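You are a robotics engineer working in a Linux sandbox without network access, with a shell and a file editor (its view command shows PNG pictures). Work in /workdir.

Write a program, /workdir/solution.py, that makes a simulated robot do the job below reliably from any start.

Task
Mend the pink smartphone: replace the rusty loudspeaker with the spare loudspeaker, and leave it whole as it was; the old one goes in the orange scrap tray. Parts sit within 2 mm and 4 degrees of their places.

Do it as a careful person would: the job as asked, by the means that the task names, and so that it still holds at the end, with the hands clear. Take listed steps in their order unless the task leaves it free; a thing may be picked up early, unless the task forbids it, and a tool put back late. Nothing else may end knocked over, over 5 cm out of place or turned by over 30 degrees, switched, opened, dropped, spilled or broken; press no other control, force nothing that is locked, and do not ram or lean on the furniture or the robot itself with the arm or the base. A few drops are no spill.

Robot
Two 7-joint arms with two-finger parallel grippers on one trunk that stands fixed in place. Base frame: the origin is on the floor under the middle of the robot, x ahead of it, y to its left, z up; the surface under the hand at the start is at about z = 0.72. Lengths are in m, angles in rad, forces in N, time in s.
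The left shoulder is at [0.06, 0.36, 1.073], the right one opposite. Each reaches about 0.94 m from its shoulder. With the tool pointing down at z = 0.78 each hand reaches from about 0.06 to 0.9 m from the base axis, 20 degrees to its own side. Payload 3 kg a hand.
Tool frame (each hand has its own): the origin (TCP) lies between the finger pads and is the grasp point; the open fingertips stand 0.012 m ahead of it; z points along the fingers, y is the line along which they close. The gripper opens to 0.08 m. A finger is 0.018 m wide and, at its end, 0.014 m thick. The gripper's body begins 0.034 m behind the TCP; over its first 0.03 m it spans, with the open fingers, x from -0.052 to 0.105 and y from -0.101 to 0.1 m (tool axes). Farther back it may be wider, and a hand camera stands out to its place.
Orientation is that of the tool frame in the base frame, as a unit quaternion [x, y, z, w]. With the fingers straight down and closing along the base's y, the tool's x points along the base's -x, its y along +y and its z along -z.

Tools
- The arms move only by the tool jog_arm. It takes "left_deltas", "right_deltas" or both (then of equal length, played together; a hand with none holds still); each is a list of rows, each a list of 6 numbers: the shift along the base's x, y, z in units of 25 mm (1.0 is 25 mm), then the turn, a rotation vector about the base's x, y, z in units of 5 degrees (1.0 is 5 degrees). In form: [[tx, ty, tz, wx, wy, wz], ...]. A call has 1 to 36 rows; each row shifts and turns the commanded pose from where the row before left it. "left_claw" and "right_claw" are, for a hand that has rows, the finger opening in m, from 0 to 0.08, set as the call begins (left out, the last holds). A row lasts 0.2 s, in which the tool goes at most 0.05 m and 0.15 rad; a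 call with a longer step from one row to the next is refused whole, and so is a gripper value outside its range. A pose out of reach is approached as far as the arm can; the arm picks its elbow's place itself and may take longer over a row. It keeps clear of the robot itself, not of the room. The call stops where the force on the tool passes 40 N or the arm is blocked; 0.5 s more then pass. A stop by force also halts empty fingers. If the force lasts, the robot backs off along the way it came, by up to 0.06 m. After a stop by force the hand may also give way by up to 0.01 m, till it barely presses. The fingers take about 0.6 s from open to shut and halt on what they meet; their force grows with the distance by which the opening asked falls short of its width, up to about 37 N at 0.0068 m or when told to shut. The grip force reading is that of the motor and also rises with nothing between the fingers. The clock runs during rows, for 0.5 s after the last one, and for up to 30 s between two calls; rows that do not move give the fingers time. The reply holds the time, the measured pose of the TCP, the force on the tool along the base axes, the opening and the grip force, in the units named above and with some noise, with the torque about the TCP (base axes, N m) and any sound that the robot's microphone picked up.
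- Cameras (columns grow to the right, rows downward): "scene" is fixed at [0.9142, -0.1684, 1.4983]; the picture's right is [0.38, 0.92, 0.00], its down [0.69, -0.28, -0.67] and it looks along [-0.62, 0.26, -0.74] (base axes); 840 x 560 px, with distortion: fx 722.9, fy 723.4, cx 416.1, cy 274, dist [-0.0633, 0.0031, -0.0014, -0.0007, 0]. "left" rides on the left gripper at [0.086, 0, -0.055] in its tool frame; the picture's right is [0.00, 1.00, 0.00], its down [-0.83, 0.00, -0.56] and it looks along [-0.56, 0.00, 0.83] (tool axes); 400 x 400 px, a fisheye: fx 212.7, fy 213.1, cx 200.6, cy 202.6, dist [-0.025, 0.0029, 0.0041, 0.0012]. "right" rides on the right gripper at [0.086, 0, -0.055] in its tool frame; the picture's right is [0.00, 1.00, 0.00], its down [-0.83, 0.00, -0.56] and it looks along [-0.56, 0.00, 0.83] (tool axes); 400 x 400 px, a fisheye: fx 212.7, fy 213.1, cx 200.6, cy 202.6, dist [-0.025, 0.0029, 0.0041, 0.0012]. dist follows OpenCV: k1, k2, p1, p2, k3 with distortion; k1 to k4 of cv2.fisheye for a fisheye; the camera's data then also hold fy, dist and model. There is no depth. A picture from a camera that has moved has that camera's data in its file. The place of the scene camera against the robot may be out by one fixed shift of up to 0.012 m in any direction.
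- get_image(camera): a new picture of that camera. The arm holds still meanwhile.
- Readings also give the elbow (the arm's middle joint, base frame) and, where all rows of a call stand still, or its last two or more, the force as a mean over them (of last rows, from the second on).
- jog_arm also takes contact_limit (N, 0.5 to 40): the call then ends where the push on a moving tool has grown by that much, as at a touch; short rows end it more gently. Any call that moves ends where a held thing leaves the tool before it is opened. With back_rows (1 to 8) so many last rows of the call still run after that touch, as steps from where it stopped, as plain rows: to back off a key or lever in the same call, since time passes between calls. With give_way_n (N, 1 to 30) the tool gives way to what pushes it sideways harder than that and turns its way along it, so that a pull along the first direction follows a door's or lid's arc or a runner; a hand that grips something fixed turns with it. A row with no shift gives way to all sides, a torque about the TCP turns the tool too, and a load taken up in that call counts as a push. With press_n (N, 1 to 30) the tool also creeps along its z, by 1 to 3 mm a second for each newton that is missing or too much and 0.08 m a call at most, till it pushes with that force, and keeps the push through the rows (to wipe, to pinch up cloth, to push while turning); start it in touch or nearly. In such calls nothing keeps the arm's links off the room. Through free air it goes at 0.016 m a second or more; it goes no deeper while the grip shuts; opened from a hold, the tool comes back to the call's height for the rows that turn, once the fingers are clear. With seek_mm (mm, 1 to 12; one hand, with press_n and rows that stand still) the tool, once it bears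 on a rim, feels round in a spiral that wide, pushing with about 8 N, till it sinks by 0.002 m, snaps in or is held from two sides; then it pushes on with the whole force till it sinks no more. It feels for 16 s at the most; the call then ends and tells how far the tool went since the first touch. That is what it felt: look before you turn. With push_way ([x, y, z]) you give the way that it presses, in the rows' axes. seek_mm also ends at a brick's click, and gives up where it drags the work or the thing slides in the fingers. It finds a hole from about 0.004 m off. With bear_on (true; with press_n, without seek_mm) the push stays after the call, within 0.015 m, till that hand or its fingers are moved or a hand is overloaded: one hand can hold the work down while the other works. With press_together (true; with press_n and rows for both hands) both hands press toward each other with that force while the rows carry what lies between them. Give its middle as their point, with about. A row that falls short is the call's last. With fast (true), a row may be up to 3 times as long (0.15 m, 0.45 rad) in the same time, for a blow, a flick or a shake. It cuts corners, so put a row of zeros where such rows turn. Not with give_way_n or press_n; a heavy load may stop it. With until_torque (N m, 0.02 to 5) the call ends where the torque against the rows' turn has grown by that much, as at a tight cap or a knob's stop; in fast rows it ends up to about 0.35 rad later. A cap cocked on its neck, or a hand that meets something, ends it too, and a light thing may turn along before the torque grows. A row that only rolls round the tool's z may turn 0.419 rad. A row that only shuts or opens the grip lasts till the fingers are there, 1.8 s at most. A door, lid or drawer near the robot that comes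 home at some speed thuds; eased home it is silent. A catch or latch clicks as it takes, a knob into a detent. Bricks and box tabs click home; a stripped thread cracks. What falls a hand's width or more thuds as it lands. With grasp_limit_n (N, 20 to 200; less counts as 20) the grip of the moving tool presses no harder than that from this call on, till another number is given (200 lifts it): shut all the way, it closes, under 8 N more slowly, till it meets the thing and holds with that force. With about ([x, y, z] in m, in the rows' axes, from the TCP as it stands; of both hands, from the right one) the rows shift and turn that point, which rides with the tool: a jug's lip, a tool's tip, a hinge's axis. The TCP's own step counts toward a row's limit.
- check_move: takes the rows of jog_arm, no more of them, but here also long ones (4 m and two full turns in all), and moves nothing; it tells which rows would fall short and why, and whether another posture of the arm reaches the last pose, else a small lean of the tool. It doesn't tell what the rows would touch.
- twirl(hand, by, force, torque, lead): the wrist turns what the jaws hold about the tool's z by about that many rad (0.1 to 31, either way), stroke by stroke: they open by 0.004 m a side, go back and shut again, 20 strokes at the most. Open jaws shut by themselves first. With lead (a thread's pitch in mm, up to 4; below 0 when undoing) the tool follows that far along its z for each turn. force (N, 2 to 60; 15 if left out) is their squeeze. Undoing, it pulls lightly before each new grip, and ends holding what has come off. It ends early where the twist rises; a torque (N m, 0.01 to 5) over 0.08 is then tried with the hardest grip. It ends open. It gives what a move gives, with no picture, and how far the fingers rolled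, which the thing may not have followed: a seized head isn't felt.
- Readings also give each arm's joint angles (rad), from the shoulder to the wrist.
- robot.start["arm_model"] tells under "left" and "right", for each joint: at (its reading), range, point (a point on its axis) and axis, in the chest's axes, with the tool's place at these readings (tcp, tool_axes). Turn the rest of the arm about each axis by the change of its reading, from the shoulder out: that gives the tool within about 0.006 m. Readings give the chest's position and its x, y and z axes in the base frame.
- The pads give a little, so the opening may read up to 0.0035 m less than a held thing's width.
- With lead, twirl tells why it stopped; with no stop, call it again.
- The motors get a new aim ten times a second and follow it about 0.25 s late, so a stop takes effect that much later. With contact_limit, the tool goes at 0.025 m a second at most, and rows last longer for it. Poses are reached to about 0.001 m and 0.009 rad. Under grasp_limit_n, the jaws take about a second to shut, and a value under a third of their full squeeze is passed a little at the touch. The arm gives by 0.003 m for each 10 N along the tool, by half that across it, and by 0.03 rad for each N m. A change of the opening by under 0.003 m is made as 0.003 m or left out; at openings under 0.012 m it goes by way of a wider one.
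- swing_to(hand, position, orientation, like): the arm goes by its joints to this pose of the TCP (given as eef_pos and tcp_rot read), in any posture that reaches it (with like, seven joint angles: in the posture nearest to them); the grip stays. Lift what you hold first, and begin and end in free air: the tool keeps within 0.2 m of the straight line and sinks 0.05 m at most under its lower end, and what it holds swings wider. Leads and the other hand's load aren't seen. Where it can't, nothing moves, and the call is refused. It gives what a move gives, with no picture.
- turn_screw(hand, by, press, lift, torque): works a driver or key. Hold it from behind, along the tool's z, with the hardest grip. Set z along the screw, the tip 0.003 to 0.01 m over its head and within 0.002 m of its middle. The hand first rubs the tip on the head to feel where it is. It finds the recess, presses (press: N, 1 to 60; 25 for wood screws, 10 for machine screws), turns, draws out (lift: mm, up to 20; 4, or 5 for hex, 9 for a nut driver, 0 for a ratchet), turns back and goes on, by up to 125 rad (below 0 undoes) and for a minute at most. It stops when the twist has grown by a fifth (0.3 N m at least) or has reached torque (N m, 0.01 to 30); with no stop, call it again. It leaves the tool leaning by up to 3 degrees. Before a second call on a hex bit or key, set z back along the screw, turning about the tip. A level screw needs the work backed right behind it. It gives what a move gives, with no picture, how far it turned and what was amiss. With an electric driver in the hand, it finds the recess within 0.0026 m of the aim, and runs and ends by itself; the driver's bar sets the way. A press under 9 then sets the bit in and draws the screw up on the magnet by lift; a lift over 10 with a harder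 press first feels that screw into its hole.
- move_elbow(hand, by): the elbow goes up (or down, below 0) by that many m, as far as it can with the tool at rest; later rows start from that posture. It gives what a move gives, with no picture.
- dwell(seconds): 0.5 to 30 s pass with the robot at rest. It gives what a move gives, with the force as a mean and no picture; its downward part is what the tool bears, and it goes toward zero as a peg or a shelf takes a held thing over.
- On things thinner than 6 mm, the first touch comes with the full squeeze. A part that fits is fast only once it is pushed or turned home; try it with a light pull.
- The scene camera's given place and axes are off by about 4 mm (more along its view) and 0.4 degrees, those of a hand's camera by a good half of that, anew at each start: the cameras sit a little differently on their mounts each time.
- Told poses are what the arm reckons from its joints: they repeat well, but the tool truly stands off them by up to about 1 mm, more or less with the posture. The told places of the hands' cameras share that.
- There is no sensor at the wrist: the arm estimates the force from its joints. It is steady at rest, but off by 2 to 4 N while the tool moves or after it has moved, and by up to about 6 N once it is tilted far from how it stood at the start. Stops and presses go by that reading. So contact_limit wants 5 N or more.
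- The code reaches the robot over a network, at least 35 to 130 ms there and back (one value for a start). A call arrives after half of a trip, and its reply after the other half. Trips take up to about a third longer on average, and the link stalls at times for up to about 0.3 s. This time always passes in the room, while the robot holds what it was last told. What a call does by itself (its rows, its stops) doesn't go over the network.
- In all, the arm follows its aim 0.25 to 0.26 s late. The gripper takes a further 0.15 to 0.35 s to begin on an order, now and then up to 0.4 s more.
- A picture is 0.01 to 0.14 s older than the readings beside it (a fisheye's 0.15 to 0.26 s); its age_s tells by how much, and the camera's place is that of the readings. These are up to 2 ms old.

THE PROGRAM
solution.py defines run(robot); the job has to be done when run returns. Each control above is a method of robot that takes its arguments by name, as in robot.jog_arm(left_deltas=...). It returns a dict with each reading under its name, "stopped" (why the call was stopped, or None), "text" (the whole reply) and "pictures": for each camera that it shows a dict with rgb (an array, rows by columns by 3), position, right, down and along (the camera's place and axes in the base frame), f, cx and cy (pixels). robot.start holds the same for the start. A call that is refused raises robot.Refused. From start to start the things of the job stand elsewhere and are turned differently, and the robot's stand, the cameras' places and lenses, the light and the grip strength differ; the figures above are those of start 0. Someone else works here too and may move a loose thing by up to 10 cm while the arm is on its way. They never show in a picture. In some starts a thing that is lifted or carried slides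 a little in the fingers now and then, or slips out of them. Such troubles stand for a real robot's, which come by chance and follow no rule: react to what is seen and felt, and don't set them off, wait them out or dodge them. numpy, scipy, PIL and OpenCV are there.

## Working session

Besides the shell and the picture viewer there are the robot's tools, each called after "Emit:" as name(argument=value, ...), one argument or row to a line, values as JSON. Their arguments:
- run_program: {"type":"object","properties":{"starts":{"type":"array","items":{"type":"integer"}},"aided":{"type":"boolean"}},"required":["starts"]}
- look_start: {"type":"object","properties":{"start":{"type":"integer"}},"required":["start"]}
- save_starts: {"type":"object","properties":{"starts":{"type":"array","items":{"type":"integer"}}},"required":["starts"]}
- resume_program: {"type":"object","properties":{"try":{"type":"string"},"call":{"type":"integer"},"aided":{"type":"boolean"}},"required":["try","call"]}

Start 0 reads:
time: 0.0
left_eef_pos: [0.6149, 0.2092, 1.0377]
left_tcp_rot: [0.0, 1.0, 0.0, 0.0]
left_force: [0.0, 0.0, 0.0]
left_torque: [0.0, 0.0, 0.0]
left_finger_gap: 0.0799
left_gripper_force: 0.1
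left_joint angles: [0.183, 0.113, 0.086, 2.016, -0.01, 1.014, 0.272]
left_elbow: [0.1741, 0.3321, 1.378]
right_eef_pos: [0.5518, -0.2997, 1.0188]
right_tcp_rot: [0.001, 1.0, 0.0, 0.0]
right_force: [0.0, 0.0, 0.0]
right_torque: [0.0, 0.0, 0.0]
right_finger_gap: 0.0799
right_gripper_force: 0.0
right_joint angles: [0.068, -0.093, 0.052, 2.32, 0.007, 0.915, 0.117]
right_elbow: [0.113, -0.3521, 1.3951]
chest position: [0.0001, 0.0001, 1.0731]
chest axes: [[1.0, 0.0, 0.0], [0.0, 1.0, 0.0], [0.0, 0.0, 1.0]]
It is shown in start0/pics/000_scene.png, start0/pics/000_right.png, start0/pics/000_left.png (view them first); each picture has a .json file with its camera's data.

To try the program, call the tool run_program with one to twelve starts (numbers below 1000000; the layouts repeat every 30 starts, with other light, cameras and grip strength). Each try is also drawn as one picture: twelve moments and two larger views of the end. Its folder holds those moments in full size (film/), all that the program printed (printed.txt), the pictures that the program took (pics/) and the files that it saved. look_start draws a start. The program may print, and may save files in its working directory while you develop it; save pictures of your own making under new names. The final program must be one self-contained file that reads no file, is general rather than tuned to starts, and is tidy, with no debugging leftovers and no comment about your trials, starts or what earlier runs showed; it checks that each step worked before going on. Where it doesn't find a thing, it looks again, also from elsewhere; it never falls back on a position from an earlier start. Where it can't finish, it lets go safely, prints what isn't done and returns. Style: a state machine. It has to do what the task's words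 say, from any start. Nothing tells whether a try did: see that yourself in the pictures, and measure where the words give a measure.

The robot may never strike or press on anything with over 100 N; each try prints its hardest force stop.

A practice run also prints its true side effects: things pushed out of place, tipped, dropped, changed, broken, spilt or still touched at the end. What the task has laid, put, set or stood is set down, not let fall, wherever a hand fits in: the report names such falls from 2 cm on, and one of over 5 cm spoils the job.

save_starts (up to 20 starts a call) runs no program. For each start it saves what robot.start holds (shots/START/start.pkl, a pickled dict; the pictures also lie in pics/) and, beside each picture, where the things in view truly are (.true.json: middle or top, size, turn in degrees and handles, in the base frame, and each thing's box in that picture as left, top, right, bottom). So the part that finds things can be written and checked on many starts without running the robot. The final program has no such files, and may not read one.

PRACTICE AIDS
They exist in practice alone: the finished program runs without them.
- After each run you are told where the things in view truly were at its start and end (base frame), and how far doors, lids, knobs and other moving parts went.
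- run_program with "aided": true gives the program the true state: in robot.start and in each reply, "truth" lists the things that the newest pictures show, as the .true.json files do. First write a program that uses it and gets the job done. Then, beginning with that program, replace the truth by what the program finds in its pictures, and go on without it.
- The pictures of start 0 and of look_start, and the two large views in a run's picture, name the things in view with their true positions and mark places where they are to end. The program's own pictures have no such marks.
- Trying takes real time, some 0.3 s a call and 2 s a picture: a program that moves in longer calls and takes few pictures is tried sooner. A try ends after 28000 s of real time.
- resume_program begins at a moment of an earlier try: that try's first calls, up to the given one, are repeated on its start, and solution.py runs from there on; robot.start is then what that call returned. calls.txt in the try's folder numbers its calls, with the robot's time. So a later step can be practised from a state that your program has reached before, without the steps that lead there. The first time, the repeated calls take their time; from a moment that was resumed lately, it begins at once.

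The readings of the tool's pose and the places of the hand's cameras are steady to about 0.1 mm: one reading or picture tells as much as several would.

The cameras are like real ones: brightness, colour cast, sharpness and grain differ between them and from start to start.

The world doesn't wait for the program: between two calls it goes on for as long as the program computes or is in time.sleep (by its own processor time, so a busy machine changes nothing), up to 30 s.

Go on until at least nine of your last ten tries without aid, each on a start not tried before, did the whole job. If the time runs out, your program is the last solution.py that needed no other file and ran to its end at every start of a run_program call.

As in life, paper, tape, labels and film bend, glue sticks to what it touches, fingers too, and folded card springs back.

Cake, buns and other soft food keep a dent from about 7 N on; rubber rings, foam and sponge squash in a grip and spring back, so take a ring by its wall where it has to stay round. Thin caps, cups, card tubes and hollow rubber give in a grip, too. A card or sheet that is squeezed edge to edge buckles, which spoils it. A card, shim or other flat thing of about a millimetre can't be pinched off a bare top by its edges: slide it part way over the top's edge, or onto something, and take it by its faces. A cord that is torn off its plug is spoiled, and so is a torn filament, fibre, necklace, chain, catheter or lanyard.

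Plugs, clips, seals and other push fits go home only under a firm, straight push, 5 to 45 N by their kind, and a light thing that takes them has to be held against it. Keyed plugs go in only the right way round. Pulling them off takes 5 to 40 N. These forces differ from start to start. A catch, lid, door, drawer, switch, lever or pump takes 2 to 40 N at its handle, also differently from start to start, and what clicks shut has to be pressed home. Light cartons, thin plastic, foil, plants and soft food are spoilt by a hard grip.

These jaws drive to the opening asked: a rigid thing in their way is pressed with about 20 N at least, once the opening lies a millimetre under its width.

```bash
cd /workdir && ls -laR . | head -50 && cat start0/pics/*.json && nproc && free -g && python3 -c "import cv2, numpy, scipy; print(cv2.__version__, numpy.__version__, scipy.__version__)"
```

```text
.:
total 16
drwxr-xr-x  4 agent agent 4096 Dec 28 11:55 .
drwxr-xr-x 22 root  root  4096 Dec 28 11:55 ..
drwxr-xr-x  2 agent agent 4096 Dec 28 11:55 pics
drwxr-xr-x  3 agent agent 4096 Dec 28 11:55 start0

./pics:
total 8
drwxr-xr-x 2 agent agent 4096 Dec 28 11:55 .
drwxr-xr-x 4 agent agent 4096 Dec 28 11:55 ..

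./start0:
total 12
drwxr-xr-x 3 agent agent 4096 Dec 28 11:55 .
drwxr-xr-x 4 agent agent 4096 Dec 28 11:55 ..
drwxr-xr-x 2 agent agent 4096 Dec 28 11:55 pics

./start0/pics:
total 1152
drwxr-xr-x 2 agent agent   4096 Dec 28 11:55 .
drwxr-xr-x 3 agent agent   4096 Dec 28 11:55 ..
-rw-r--r-- 1 agent agent    264 Jan  1  1970 000_left.json
-rw-r--r-- 1 agent agent 263801 Jan  1  1970 000_left.png
-rw-r--r-- 1 agent agent    271 Jan  1  1970 000_right.json
-rw-r--r-- 1 agent agent 225108 Jan  1  1970 000_right.png
-rw-r--r-- 1 agent agent    278 Jan  1  1970 000_scene.json
-rw-r--r-- 1 agent agent 664664 Jan  1  1970 000_scene.png
{"position": [0.529, 0.2091, 1.0929], "right": [0.0002, 1.0, 0.0], "down": [0.8269, -0.0001, 0.5624], "along": [0.5624, -0.0, -0.8269], "f": 212.7, "cx": 200.6, "cy": 202.6, "fy": 213.1, "dist": [-0.025, 0.0029, 0.0041, 0.0012], "model": "fisheye", "age_s": 0.213}{"position": [0.4662, -0.2991, 1.0745], "right": [0.0013, 1.0, 0.0009], "down": [0.8273, -0.0015, 0.5618], "along": [0.5618, 0.0001, -0.8273], "f": 212.7, "cx": 200.6, "cy": 202.6, "fy": 213.1, "dist": [-0.025, 0.0029, 0.0041, 0.0012], "model": "fisheye", "age_s": 0.243}{"position": [0.9142, -0.1684, 1.4983], "right": [0.3815, 0.9244, 0.0], "down": [0.6867, -0.2834, -0.6695], "along": [-0.6189, 0.2554, -0.7428], "f": 722.9, "cx": 416.1, "cy": 274.0, "fy": 723.4, "dist": [-0.0633, 0.0031, -0.0014, -0.0007, 0], "model": "radial", "age_s": 0.067}2
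               total        used        free      shared  buff/cache   available
Mem:               3           0           3           0           0           3
Swap:              0           0           0
4.12.0 2.3.5 1.16.1
```

View /workdir/start0/pics/000_scene.png

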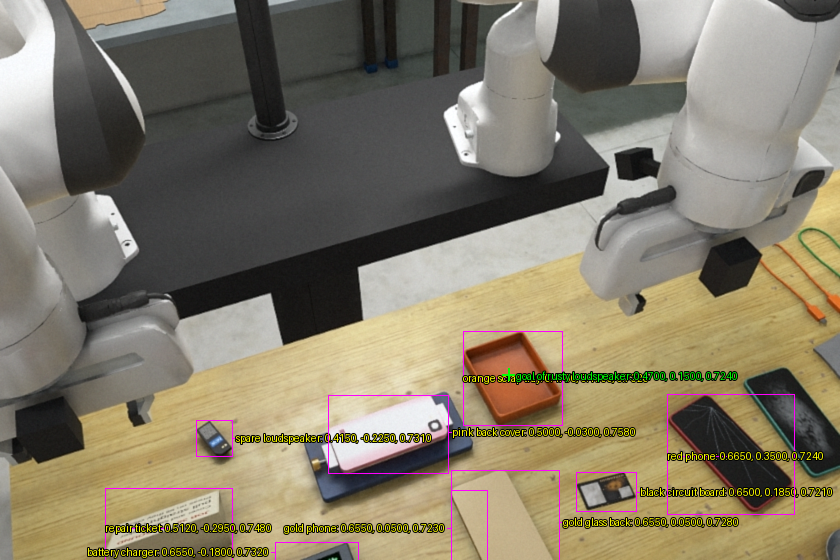

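View /workdir/start0/pics/000_right.png

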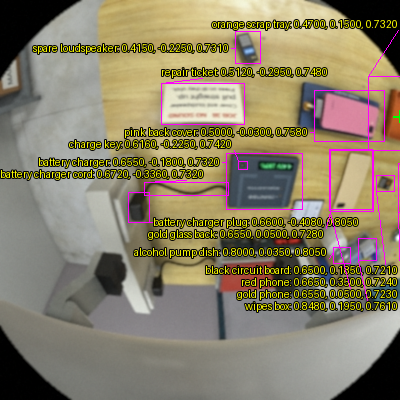

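View /workdir/start0/pics/000_left.png

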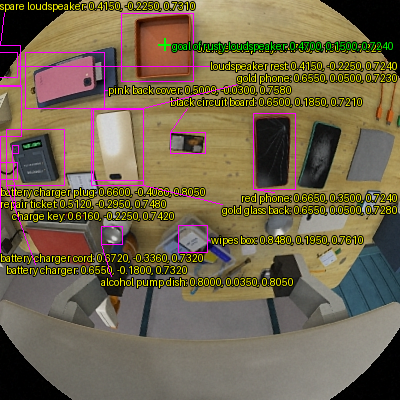

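Emit:
save_starts(
  starts=[0,1,2,3,4,5,6,7,8,9,10,11,12,13,14,15,16,17,18,19],
)

```text
shots/0: start.pkl, pics/000_scene.true.json, pics/000_right.true.json, pics/000_left.true.json
shots/1: start.pkl, pics/000_scene.true.json, pics/000_right.true.json, pics/000_left.true.json
shots/2: start.pkl, pics/000_scene.true.json, pics/000_right.true.json, pics/000_left.true.json
shots/3: start.pkl, pics/000_scene.true.json, pics/000_right.true.json, pics/000_left.true.json
shots/4: start.pkl, pics/000_scene.true.json, pics/000_right.true.json, pics/000_left.true.json
shots/5: start.pkl, pics/000_scene.true.json, pics/000_right.true.json, pics/000_left.true.json
shots/6: start.pkl, pics/000_scene.true.json, pics/000_right.true.json, pics/000_left.true.json
shots/7: start.pkl, pics/000_scene.true.json, pics/000_right.true.json, pics/000_left.true.json
shots/8: start.pkl, pics/000_scene.true.json, pics/000_right.true.json, pics/000_left.true.json
shots/9: start.pkl, pics/000_scene.true.json, pics/000_right.true.json, pics/000_left.true.json
shots/10: start.pkl, pics/000_scene.true.json, pics/000_right.true.json, pics/000_left.true.json
shots/11: start.pkl, pics/000_scene.true.json, pics/000_right.true.json, pics/000_left.true.json
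shots/12: start.pkl, pics/000_scene.true.json, pics/000_right.true.json, pics/000_left.true.json
shots/13: start.pkl, pics/000_scene.true.json, pics/000_right.true.json, pics/000_left.true.json
shots/14: start.pkl, pics/000_scene.true.json, pics/000_right.true.json, pics/000_left.true.json
shots/15: start.pkl, pics/000_scene.true.json, pics/000_right.true.json, pics/000_left.true.json
shots/16: start.pkl, pics/000_scene.true.json, pics/000_right.true.json, pics/000_left.true.json
shots/17: start.pkl, pics/000_scene.true.json, pics/000_right.true.json, pics/000_left.true.json
shots/18: start.pkl, pics/000_scene.true.json, pics/000_right.true.json, pics/000_left.true.json
shots/19: start.pkl, pics/000_scene.true.json, pics/000_right.true.json, pics/000_left.true.json
```

```bash
cd /workdir && ls -la shots/0 shots/0/pics && cat shots/0/pics/000_scene.true.json && echo && cat shots/0/pics/000_left.true.json && python3 -c "
import pickle
d=pickle.load(open('shots/0/start.pkl','rb'))
for k,v in d.items():
    if k=='pictures':
        for c,p in v.items(): print(c,{kk:(vv if kk!='rgb' else vv.shape) for kk,vv in p.items()})
    else: print(k,':',v)
"
```

```text
shots/0:
total 2336
drwxr-xr-x  3 agent agent    4096 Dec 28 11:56 .
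drwxr-xr-x 22 agent agent    4096 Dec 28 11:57 ..
drwxr-xr-x  2 agent agent    4096 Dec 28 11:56 pics
-rw-r--r--  1 agent agent 2376157 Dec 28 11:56 start.pkl

shots/0/pics:
total 1132
drwxr-xr-x 2 agent agent   4096 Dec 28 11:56 .
drwxr-xr-x 3 agent agent   4096 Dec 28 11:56 ..
-rw-r--r-- 1 agent agent    264 Jan  1  1970 000_left.json
-rw-r--r-- 1 agent agent 249264 Jan  1  1970 000_left.png
-rw-r--r-- 1 agent agent   2805 Jan  1  1970 000_left.true.json
-rw-r--r-- 1 agent agent    271 Jan  1  1970 000_right.json
-rw-r--r-- 1 agent agent 200523 Jan  1  1970 000_right.png
-rw-r--r-- 1 agent agent   2792 Jan  1  1970 000_right.true.json
-rw-r--r-- 1 agent agent    278 Jan  1  1970 000_scene.json
-rw-r--r-- 1 agent agent 675117 Jan  1  1970 000_scene.png
-rw-r--r-- 1 agent agent   2652 Jan  1  1970 000_scene.true.json
{"time_s": 0.0, "things": [{"name": "spare loudspeaker", "centre": [0.415, -0.225, 0.731], "size": [0.02, 0.05, 0.006], "yaw": -69.0, "tilt": 0, "foot_top_z": [0.728, 0.733], "box": [196, 420, 232, 456]}, {"name": "pink back cover", "centre": [0.5, -0.03, 0.758], "size": [0.132, 0.06, 0.007], "yaw": -90.0, "tilt": 0, "foot_top_z": [0.754, 0.761], "box": [328, 395, 448, 473]}, {"name": "orange scrap tray", "top": [0.47, 0.15, 0.724], "size": [0.08, 0.1], "yaw": -90.0}, {"name": "battery charger plug", "centre": [0.66, -0.408, 0.805], "size": [0.036, 0.04, 0.043], "yaw": -180.0, "tilt": 90, "foot_top_z": [0.785, 0.825]}, {"name": "repair ticket", "centre": [0.512, -0.295, 0.748], "size": [0.12, 0.071, 0.057], "yaw": -90.0, "tilt": 0, "foot_top_z": [0.72, 0.777], "box": [105, 488, 232, 569]}, {"name": "charge key", "centre": [0.616, -0.225, 0.742], "handles": [[0.616, -0.225, 0.743]], "moves": "slides", "axis": [0.0, 0.0, -1.0], "now": -0.0, "shut_open": [0.0,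 0.002]}, {"name": "battery charger cord", "centre": [0.672, -0.336, 0.732], "corners": [[0.66, -0.397, 0.747], [0.661, -0.397, 0.761], [0.675, -0.246, 0.732], [0.675, -0.246, 0.732]], "top_z": 0.775}, {"name": "black circuit board", "centre": [0.65, 0.185, 0.721], "size": [0.062, 0.034, 0.003], "yaw": 82.0, "tilt": 0, "foot_top_z": [0.72, 0.723], "box": [576, 472, 636, 511]}, {"name": "battery charger", "centre": [0.655, -0.18, 0.732], "size": [0.13, 0.11, 0.024], "yaw": -90.0, "tilt": 0, "foot_top_z": [0.72, 0.744], "box": [275, 542, 358, 570]}, {"name": "loudspeaker rest", "centre": [0.415, -0.225, 0.724], "size": [0.014, 0.036, 0.008], "yaw": -69.0, "tilt": 0, "foot_top_z": [0.72, 0.728]}, {"name": "alcohol pump dish", "centre": [0.8, 0.035, 0.805], "moves": "slides", "axis": [0.0, 0.0, -1.0], "now": -0.0, "shut_open": [0.0, 0.004]}, {"name": "red phone", "centre": [0.665, 0.35, 0.724], "size": [0.071, 0.148, 0.008], "yaw": 98.0, "tilt": 0, "foot_top_z": [0.72, 0.728], "box": [667, 394, 794, 514]}, {"name": "orange scrap tray", "centre": [0.47, 0.15, 0.732], "size": [0.09, 0.11, 0.024], "yaw": -90.0, "tilt": 0, "foot_top_z": [0.72, 0.744], "box": [463, 331, 562, 425]}, {"name": "gold glass back", "centre": [0.655, 0.05, 0.728], "size": [0.149, 0.071, 0.002], "yaw": -180.0, "tilt": 0, "foot_top_z": [0.727, 0.729], "box": [451, 470, 559, 570]}, {"name": "gold phone", "centre": [0.655, 0.05, 0.723], "size": [0.15, 0.072, 0.007], "yaw": -180.0, "tilt": 0, "foot_top_z": [0.72, 0.727], "box": [451, 490, 487, 570]}, {"name": "wipes box", "centre": [0.848, 0.195, 0.761], "size": [0.042, 0.046, 0.026], "yaw": 133.0, "tilt": 0, "foot_top_z": [0.748, 0.774]}]}
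{"time_s": 0.0, "things": [{"name": "spare loudspeaker", "centre": [0.415, -0.225, 0.731], "size": [0.02, 0.05, 0.006], "yaw": -69.0, "tilt": 0, "foot_top_z": [0.728, 0.733], "box": [-12, 45, 20, 86]}, {"name": "pink back cover", "centre": [0.5, -0.03, 0.758], "size": [0.132, 0.06, 0.007], "yaw": -90.0, "tilt": 0, "foot_top_z": [0.754, 0.761], "box": [25, 52, 104, 108]}, {"name": "orange scrap tray", "top": [0.47, 0.15, 0.724], "size": [0.08, 0.1], "yaw": -90.0}, {"name": "battery charger plug", "centre": [0.66, -0.408, 0.805], "size": [0.036, 0.04, 0.043], "yaw": -180.0, "tilt": 90, "foot_top_z": [0.785, 0.825], "box": [-36, 171, -18, 191]}, {"name": "repair ticket", "centre": [0.512, -0.295, 0.748], "size": [0.12, 0.071, 0.057], "yaw": -90.0, "tilt": 0, "foot_top_z": [0.72, 0.777], "box": [-30, 85, 21, 136]}, {"name": "charge key", "centre": [0.616, -0.225, 0.742], "handles": [[0.616, -0.225, 0.743]], "moves": "slides", "axis": [0.0, 0.0, -1.0], "now": -0.0, "shut_open": [0.0, 0.002], "box": [12, 145, 18, 153]}, {"name": "battery charger cord", "centre": [0.672, -0.336, 0.732], "corners": [[0.66, -0.397, 0.747], [0.661, -0.397, 0.761], [0.675, -0.246, 0.732], [0.675, -0.246, 0.732]], "top_z": 0.775, "box": [-19, 162, 17, 179]}, {"name": "black circuit board", "centre": [0.65, 0.185, 0.721], "size": [0.062, 0.034, 0.003], "yaw": 82.0, "tilt": 0, "foot_top_z": [0.72, 0.723], "box": [170, 132, 205, 153]}, {"name": "battery charger", "centre": [0.655, -0.18, 0.732], "size": [0.13, 0.11, 0.024], "yaw": -90.0, "tilt": 0, "foot_top_z": [0.72, 0.744], "box": [6, 129, 64, 185]}, {"name": "loudspeaker rest", "centre": [0.415, -0.225, 0.724], "size": [0.014, 0.036, 0.008], "yaw": -69.0, "tilt": 0, "foot_top_z": [0.72, 0.728], "box": [-3, 52, 17, 77]}, {"name": "alcohol pump dish",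 "centre": [0.8, 0.035, 0.805], "moves": "slides", "axis": [0.0, 0.0, -1.0], "now": -0.0, "shut_open": [0.0, 0.004], "box": [101, 226, 122, 244]}, {"name": "red phone", "centre": [0.665, 0.35, 0.724], "size": [0.071, 0.148, 0.008], "yaw": 98.0, "tilt": 0, "foot_top_z": [0.72, 0.728], "box": [253, 113, 295, 189]}, {"name": "orange scrap tray", "centre": [0.47, 0.15, 0.732], "size": [0.09, 0.11, 0.024], "yaw": -90.0, "tilt": 0, "foot_top_z": [0.72, 0.744], "box": [121, 13, 193, 81]}, {"name": "gold glass back", "centre": [0.655, 0.05, 0.728], "size": [0.149, 0.071, 0.002], "yaw": -180.0, "tilt": 0, "foot_top_z": [0.727, 0.729], "box": [91, 109, 143, 185]}, {"name": "gold phone", "centre": [0.655, 0.05, 0.723], "size": [0.15, 0.072, 0.007], "yaw": -180.0, "tilt": 0, "foot_top_z": [0.72, 0.727], "box": [93, 108, 143, 180]}, {"name": "wipes box", "centre": [0.848, 0.195, 0.761], "size": [0.042, 0.046, 0.026], "yaw": 133.0, "tilt": 0, "foot_top_z": [0.748, 0.774], "box": [178, 225, 207, 252]}]}stopped : None
text : time: 0.0
left_eef_pos: [0.6149, 0.2092, 1.0377]
left_tcp_rot: [0.0, 1.0, 0.0, 0.0]
left_force: [0.0, 0.0, 0.0]
left_torque: [0.0, 0.0, 0.0]
left_finger_gap: 0.0799
left_gripper_force: 0.1
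left_joint angles: [0.183, 0.113, 0.086, 2.016, -0.01, 1.014, 0.272]
left_elbow: [0.1741, 0.3321, 1.378]
right_eef_pos: [0.5518, -0.2997, 1.0188]
right_tcp_rot: [0.001, 1.0, 0.0, 0.0]
right_force: [0.0, 0.0, 0.0]
right_torque: [0.0, 0.0, 0.0]
right_finger_gap: 0.0799
right_gripper_force: 0.0
right_joint angles: [0.068, -0.093, 0.052, 2.32, 0.007, 0.915, 0.117]
right_elbow: [0.113, -0.3521, 1.3951]
chest position: [0.0001, 0.0001, 1.0731]
chest axes: [[1.0, 0.0, 0.0], [0.0, 1.0, 0.0], [0.0, 0.0, 1.0]]
time : 0.0
left_eef_pos : [0.6149, 0.2092, 1.0377]
left_tcp_rot : [0.0, 1.0, 0.0, 0.0]
left_force : [0.0, 0.0, 0.0]
left_torque : [0.0, 0.0, 0.0]
left_finger_gap : 0.0799
left_gripper_force : 0.1
left_joint angles : [0.183, 0.113, 0.086, 2.016, -0.01, 1.014, 0.272]
left_elbow : [0.1741, 0.3321, 1.378]
right_eef_pos : [0.5518, -0.2997, 1.0188]
right_tcp_rot : [0.001, 1.0, 0.0, 0.0]
right_force : [0.0, 0.0, 0.0]
right_torque : [0.0, 0.0, 0.0]
right_finger_gap : 0.0799
right_gripper_force : 0.0
right_joint angles : [0.068, -0.093, 0.052, 2.32, 0.007, 0.915, 0.117]
right_elbow : [0.113, -0.3521, 1.3951]
chest position : [0.0001, 0.0001, 1.0731]
chest axes : [[1.0, 0.0, 0.0], [0.0, 1.0, 0.0], [0.0, 0.0, 1.0]]
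scene {'position': array([ 0.9142, -0.1684,  1.4983]), 'right': array([0.3815, 0.9244, 0.    ]), 'down': array([ 0.6867, -0.2834, -0.6695]), 'along': array([-0.6189,  0.2554, -0.7428]), 'f': 722.9, 'cx': 416.1, 'cy': 274.0, 'fy': 723.4, 'dist': array([-0.0633,  0.0031, -0.0014, -0.0007,  0.    ]), 'model': 'radial', 'age_s': 0.067, 'rgb': (560, 840, 3)}
right {'position': array([ 0.4662, -0.2991,  1.0745]), 'right': array([1.3e-03, 1.0e+00, 9.0e-04]), 'down': array([ 0.8273, -0.0015,  0.5618]), 'along': array([ 5.618e-01,  1.000e-04, -8.273e-01]), 'f': 212.7, 'cx': 200.6, 'cy': 202.6, 'fy': 213.1, 'dist': array([-0.025 ,  0.0029,  0.0041,  0.0012]), 'model': 'fisheye', 'age_s': 0.243, 'rgb': (400, 400, 3)}
left {'position': array([0.529 , 0.2091, 1.0929]), 'right': array([2.e-04, 1.e+00, 0.e+00]), 'down': array([ 8.269e-01, -1.000e-04,  5.624e-01]), 'along': array([ 0.5624, -0.    , -0.8269]), 'f': 212.7, 'cx': 200.6, 'cy': 202.6, 'fy': 213.1, 'dist': array([-0.025 ,  0.0029,  0.0041,  0.0012]), 'model': 'fisheye', 'age_s': 0.213, 'rgb': (400, 400, 3)}
arm_model : {'left': {'at': [0.18256, 0.11275, 0.085, 2.01551, -0.01117, 1.01369, 0.27262], 'range': [[-2.86234, 2.86234], [-1.72788, 1.72788], [-2.86234, 2.86234], [0.10472, 3.03687], [-2.86234, 2.86234], [-0.57596, 3.12414], [-3.64774, 2.07694]], 'point': [[0.06, 0.36, 0.0], [0.06, 0.36, 0.0], [0.095, 0.3535, 0.314], [0.174, 0.3318, 0.3047], [0.5302, 0.2331, 0.1717], [0.5302, 0.2331, 0.1717], [0.6149, 0.2094, 0.0647]], 'axis': [[0.0, 0.0, -1.0], [0.1815, 0.9834, 0.0], [-0.1107, 0.0204, -0.9936], [0.2637, 0.9646, -0.0095], [-0.8174, 0.2287, 0.5287], [0.2694, 0.963, -0.0001], [0.0001, 0.0001, 1.0]], 'slides': [False, False, False, False, False, False, False], 'tcp': [0.6149, 0.2094, -0.0353], 'tool_axes': [[-1.0, 0.0001, 0.0001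], [0.0001, 1.0, -0.0001], [-0.0001, -0.0001, -1.0]]}, 'right': {'at': [0.06877, -0.09163, 0.05236, 2.31954, 0.00663, 0.91438, 0.11781], 'range': [[-2.86234, 2.86234], [-1.72788, 1.72788], [-2.86234, 2.86234], [0.10472, 3.03687], [-2.86234, 2.86234], [-0.57596, 3.12414], [-3.64774, 2.07694]], 'point': [[0.06, -0.36, 0.0], [0.06, -0.36, 0.0], [0.0311, -0.362, 0.3147], [0.1127, -0.352, 0.3222], [0.4646, -0.3101, 0.153], [0.4646, -0.3101, 0.153], [0.5519, -0.2998, 0.0459]], 'axis': [[0.0, 0.0, 1.0], [-0.0687, 0.9976, 0.0], [-0.0914, -0.0063, 0.9958], [-0.1206, 0.9927, -0.0048], [0.7863, 0.0926, -0.6108], [-0.1166, 0.9932, 0.0005], [-0.0008, 0.0004, -1.0]], 'slides': [False, False, False, False, False, False, False], 'tcp': [0.5518, -0.2997, -0.0541], 'tool_axes': [[-1.0, 0.001, 0.0008], [0.001, 1.0, 0.0004], [-0.0008, 0.0004, -1.0]]}}
```

View /workdir/shots/0/pics/000_scene.png

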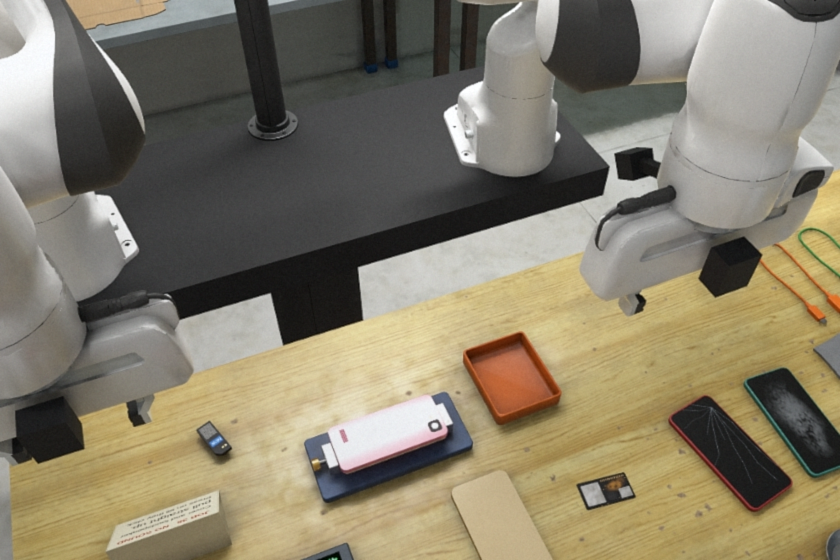

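```bash
cd /workdir && mkdir -p dev && cat > dev/tab.py <<'E'
import json,sys,glob,pickle
for s in range(30):
    try: d=pickle.load(open(f'shots/{s}/start.pkl','rb'))
    except: continue
    T={}
    for c in ['scene','left','right']:
        for t in json.load(open(f'shots/{s}/pics/000_{c}.true.json'))['things']:
            if 'centre' in t: T.setdefault(t['name'],t)
    print('---',s,d['left_eef_pos'],d['right_eef_pos'],d['chest position'],d['pictures']['scene']['position'])
    for n,t in T.items():
        if any(k in n for k in ['loudsp','pink','tray','ticket','holder']):
            print('   ',n,t['centre'],t.get('size'),t.get('yaw'),t.get('foot_top_z'))
    print('   others:',[n for n in T if not any(k in n for k in ['loudsp','pink','tray','ticket','holder'])])
E
python3 dev/tab.py | head -90
python3 -c "
from PIL import Image
ims=[Image.open(f'shots/{s}/pics/000_scene.png').resize((630,420)) for s in range(1,10)]
W=Image.new('RGB',(1890,1260))
for i,m in enumerate(ims): W.paste(m,((i%3)*630,(i//3)*420))
W.save('dev/m.png')
a=Image.open('shots/0/pics/000_right.png').crop((150,20,400,140)).rotate(180).resize((1500,720),Image.BICUBIC); a.save('dev/z.png')
"
```

```text
--- 0 [0.6149, 0.2092, 1.0377] [0.5518, -0.2997, 1.0188] [0.0001, 0.0001, 1.0731] [ 0.9142 -0.1684  1.4983]
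    spare loudspeaker [0.415, -0.225, 0.731] [0.02, 0.05, 0.006] -69.0 [0.728, 0.733]
    pink back cover [0.5, -0.03, 0.758] [0.132, 0.06, 0.007] -90.0 [0.754, 0.761]
    repair ticket [0.512, -0.295, 0.748] [0.12, 0.071, 0.057] -90.0 [0.72, 0.777]
    loudspeaker rest [0.415, -0.225, 0.724] [0.014, 0.036, 0.008] -69.0 [0.72, 0.728]
    orange scrap tray [0.47, 0.15, 0.732] [0.09, 0.11, 0.024] -90.0 [0.72, 0.744]
   others: ['battery charger plug', 'charge key', 'battery charger cord', 'black circuit board', 'battery charger', 'alcohol pump dish', 'red phone', 'gold glass back', 'gold phone', 'wipes box']
--- 1 [0.5912, 0.1614, 1.0619] [0.5715, -0.2333, 1.0541] [-0.0001, 0.0, 1.0729] [0.2717 0.6668 1.279 ]
    spare loudspeaker [0.336, -0.112, 0.731] [0.02, 0.05, 0.006] -64.0 [0.728, 0.733]
    pink back cover [0.45, -0.03, 0.758] [0.132, 0.06, 0.007] -90.0 [0.754, 0.761]
    repair ticket [0.462, -0.295, 0.748] [0.12, 0.071, 0.057] -90.0 [0.72, 0.777]
   others: ['battery charger plug', 'charge key', 'alcohol pump dish', 'battery charger', 'black circuit board', 'battery charger cord', 'hot plate power key', 'gold glass back', 'heat dial', 'gold phone', 'screen cleaner spray trigger', 'wipes box']
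--- 2 [0.5751, 0.1906, 1.069] [0.5003, -0.3286, 1.0181] [0.0001, -0.0, 1.073] [1.061  0.1025 1.3017]
    spare loudspeaker [0.516, -0.254, 0.731] [0.02, 0.05, 0.006] -98.0 [0.728, 0.733]
    pink back cover [0.5, -0.08, 0.758] [0.132, 0.06, 0.007] -90.0 [0.754, 0.761]
    repair ticket [0.512, -0.345, 0.748] [0.12, 0.071, 0.057] -90.0 [0.72, 0.777]
    loudspeaker rest [0.516, -0.254, 0.724] [0.014, 0.036, 0.008] -98.0 [0.72, 0.728]
    orange scrap tray [0.47, 0.1, 0.732] [0.09, 0.11, 0.024] -90.0 [0.72, 0.744]
    phone holder [0.5, -0.08, 0.74] [0.19, 0.084, 0.039] -90.0 [0.72, 0.759]
   others: ['battery charger plug', 'charge key', 'battery charger', 'battery charger cord', 'black circuit board', 'red phone', 'gold glass back', 'gold phone', 'alcohol pump dish']
--- 3 [0.5422, 0.0877, 0.9903] [0.508, -0.2904, 1.0119] [0.0001, -0.0001, 1.0731] [ 0.8226 -0.3747  1.3878]
    spare loudspeaker [0.421, -0.236, 0.731] [0.02, 0.05, 0.006] -110.0 [0.728, 0.733]
    pink back cover [0.4, -0.08, 0.758] [0.132, 0.06, 0.007] -90.0 [0.754, 0.761]
    repair ticket [0.412, -0.345, 0.748] [0.12, 0.071, 0.057] -90.0 [0.72, 0.777]
    loudspeaker rest [0.421, -0.236, 0.724] [0.014, 0.036, 0.008] -110.0 [0.72, 0.728]
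    orange scrap tray [0.37, 0.1, 0.732] [0.09, 0.11, 0.024] -90.0 [0.72, 0.744]
   others: ['alcohol pump dish', 'battery charger plug', 'charge key', 'black circuit board', 'gold glass back', 'gold phone', 'battery charger', 'alcohol dispenser', 'battery charger cord', 'wipes box']
--- 4 [0.4899, 0.1565, 1.0489] [0.5744, -0.226, 1.0576] [-0.0, -0.0, 1.073] [0.2975 0.6427 1.3202]
    spare loudspeaker [0.367, -0.067, 0.731] [0.02, 0.05, 0.006] -118.0 [0.728, 0.733]
    pink back cover [0.5, -0.03, 0.758] [0.132, 0.06, 0.007] -90.0 [0.754, 0.761]
    orange scrap tray [0.47, 0.15, 0.732] [0.09, 0.11, 0.024] -90.0 [0.72, 0.744]
    repair ticket [0.512, -0.295, 0.748] [0.12, 0.071, 0.057] -90.0 [0.72, 0.777]
    phone holder [0.5, -0.03, 0.74] [0.19, 0.084, 0.039] -90.0 [0.72, 0.759]
   others: ['battery charger plug', 'charge key', 'battery charger', 'battery charger cord', 'black circuit board', 'gold glass back', 'gold phone', 'hot plate power key', 'heat dial', 'flat phone battery lead']
--- 5 [0.5486, 0.2811, 1.0474] [0.5436, -0.1543, 1.0236] [0.0, 0.0001, 1.0731] [0.813  0.0465 1.5124]
    spare loudspeaker [0.446, -0.127, 0.731] [0.02, 0.05, 0.006] -98.0 [0.728, 0.733]
    pink back cover [0.4, 0.02, 0.758] [0.132, 0.06, 0.007] -90.0 [0.754, 0.761]
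    loudspeaker rest [0.446, -0.127, 0.724] [0.014, 0.036, 0.008] -98.0 [0.72, 0.728]
    repair ticket [0.412, -0.245, 0.748] [0.12, 0.071, 0.057] -90.0 [0.72, 0.777]
   others: ['charge key', 'battery charger', 'battery charger plug', 'heat dial', 'battery charger cord', 'black circuit board', 'red phone', 'flat phone battery', 'alcohol pump dish', 'wipes box', 'phone hot plate']
--- 6 [0.5148, 0.3368, 1.0391] [0.627, -0.2041, 1.0256] [0.0, -0.0001, 1.0729] [ 0.8848 -0.0305  1.5469]
    spare loudspeaker [0.349, -0.099, 0.731] [0.02, 0.05, 0.006] -95.0 [0.728, 0.733]
    pink back cover [0.4, 0.07, 0.758] [0.132, 0.06, 0.007] -90.0 [0.754, 0.761]
    repair ticket [0.412, -0.195, 0.748] [0.12, 0.071, 0.057] -90.0 [0.72, 0.777]
    orange scrap tray [0.37, 0.25, 0.732] [0.09, 0.11, 0.024] -90.0 [0.72, 0.744]
   others: ['battery charger plug', 'phone hot plate plug', 'battery charger cord', 'heat dial', 'charge key', 'black circuit board', 'battery charger', 'red phone', 'phone hot plate cord', 'phone hot plate', 'alcohol pump dish']
--- 7 [0.5721, 0.2824, 0.9693] [0.5514, -0.2203, 0.9899] [0.0001, 0.0001, 1.0728] [0.1797 0.6135 1.3686]
    spare loudspeaker [0.411, -0.165, 0.731] [0.02, 0.05, 0.006] -125.0 [0.728, 0.733]
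    pink back cover [0.5, 0.02, 0.758] [0.132, 0.06, 0.007] -90.0 [0.754, 0.761]
    repair ticket [0.512, -0.245, 0.748] [0.12, 0.071, 0.057] -90.0 [0.72, 0.777]
    orange scrap tray [0.47, 0.2, 0.732] [0.09, 0.11, 0.024] -90.0 [0.72, 0.744]
    loudspeaker rest [0.411, -0.165, 0.724] [0.014, 0.036, 0.008] -125.0 [0.72, 0.728]
   others: ['battery charger plug', 'charge key', 'black circuit board', 'red phone', 'battery charger', 'battery charger cord', 'gold glass back', 'gold phone', 'alcohol pump dish', 'teal phone']
--- 8 [0.5596, 0.3679, 0.9843] [0.6527, -0.1717, 1.0105] [-0.0001, 0.0001, 1.0731] [0.9878 0.4324 1.3682]
    spare loudspeaker [0.314, -0.034, 0.731] [0.02, 0.05, 0.006] -128.0 [0.728, 0.733]
    pink back cover [0.45, 0.07, 0.758] [0.132, 0.06, 0.007] -90.0 [0.754, 0.761]
    orange scrap tray [0.42, 0.25, 0.732] [0.09, 0.11, 0.024] -90.0 [0.72, 0.744]
    repair ticket [0.462, -0.195, 0.748] [0.12, 0.071, 0.057] -90.0 [0.72, 0.777]
   others: ['battery charger plug', 'red phone', 'black circuit board', 'charge key', 'battery charger cord', 'heat dial', 'battery charger', 'phone hot plate plug', 'teal phone', 'phone hot plate', 'flat phone battery lead']
--- 9 [0.6581, 0.1856, 0.9831] [0.5453, -0.3225, 1.0285] [-0.0, 0.0, 1.073] [ 0.138  -0.6684  1.3087]
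    spare loudspeaker [0.459, -0.216, 0.731] [0.02, 0.05, 0.006] -110.0 [0.728, 0.733]
    pink back cover [0.55, -0.03, 0.758] [0.132, 0.06, 0.007] -90.0 [0.754, 0.761]
    repair ticket [0.562, -0.295, 0.748] [0.12, 0.071, 0.057] -90.0 [0.72, 0.777]
    orange scrap tray [0.52, 0.15, 0.732] [0.09, 0.11, 0.024] -90.0 [0.72, 0.744]
    loudspeaker rest [0.459, -0.216, 0.724] [0.014, 0.036, 0.008] -110.0 [0.72, 0.728]
   others: ['black circuit board', 'battery charger plug', 'gold glass back', 'gold phone', 'alcohol pump dish', 'red phone', 'charge key', 'wipes box', 'alcohol dispenser', 'black port tester']
--- 10 [0.5231, 0.093, 1.0106] [0.4888, -0.306, 1.0734] [0.0002, 0.0001, 1.0731] [0.9492 0.0855 1.4161]
    spare loudspeaker [0.601, -0.23, 0.731] [0.02, 0.05, 0.006] -113.0 [0.728, 0.733]
    pink back cover [0.55, -0.08, 0.758] [0.132, 0.06, 0.007] -90.0 [0.754, 0.761]
    orange scrap tray [0.52, 0.1, 0.732] [0.09, 0.11, 0.024] -90.0 [0.72, 0.744]
    phone holder [0.55, -0.08, 0.74] [0.19, 0.084, 0.039] -90.0 [0.72, 0.759]
    repair ticket [0.562, -0.345, 0.748] [0.12, 0.071, 0.057] -90.0 [0.72, 0.777]
    loudspeaker rest [0.601, -0.23, 0.724] [0.014, 0.036, 0.008] -113.0 [0.72, 0.728]
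   others: ['black circuit board', 'gold glass back', 'gold phone', 'battery charger plug', 'charge key', 'alcohol pump dish', 'red phone', 'battery charger', 'battery charger cord']
--- 11 [0.6224, 0.224, 0.9978] [0.6423, -0.2338, 1.021] [-0.0, -0.0, 1.0729] [ 1.0654 -0.1269  1.3148]
    spare loudspeaker [0.541, -0.079, 0.731] [0.02, 0.05, 0.006] -79.0 [0.728, 0.733]
    pink back cover [0.45, -0.03, 0.758] [0.132, 0.06, 0.007] -90.0 [0.754, 0.761]
   others: ['battery charger plug', 'black circuit board', 'charge key', 'battery charger', 'wipes box', 'heat dial', 'alcohol pump dish', 'red phone', 'battery charger cord', 'black port tester', 'gold glass back', 'stickers box', 'gold phone']
--- 12 [0.479, 0.0775, 1.0416] [0.5279, -0.2863, 1.0343] [-0.0, 0.0, 1.0732] [ 1.0126 -0.0133  1.2954]
    spare loudspeaker [0.467, -0.274, 0.731] [0.02, 0.05, 0.006] -106.0 [0.728, 0.733]
    pink back cover [0.55, -0.08, 0.758] [0.132, 0.06, 0.007] -90.0 [0.754, 0.761]
    repair ticket [0.562, -0.345, 0.748] [0.12, 0.071, 0.057] -90.0 [0.72, 0.777]
    loudspeaker rest [0.467, -0.274, 0.724] [0.014, 0.036, 0.008] -106.0 [0.72, 0.728]
    orange scrap tray [0.52, 0.1, 0.732] [0.09, 0.11, 0.024] -90.0 [0.72, 0.744]
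    phone holder [0.55, -0.08, 0.74] [0.19, 0.084, 0.039] -90.0 [0.72, 0.759]
   others: ['charge key', 'battery charger plug', 'battery charger', 'battery charger cord', 'black circuit board', 'gold glass back', 'gold phone', 'heat dial', 'flat phone battery']
--- 13 [0.4811, 0.0624, 0.969] [0.5574, -0.4113, 1.0095] [-0.0001, 0.0003, 1.0729] [ 0.2909 -0.7846  1.2994]
    spare loudspeaker [0.475, -0.28, 0.731] [0.02, 0.05, 0.006] -103.0 [0.728, 0.733]
    pink back cover [0.55, -0.13, 0.758] [0.132, 0.06, 0.007] -90.0 [0.754, 0.761]
    orange scrap tray [0.52, 0.05, 0.732] [0.09, 0.11, 0.024] -90.0 [0.72, 0.744]
```

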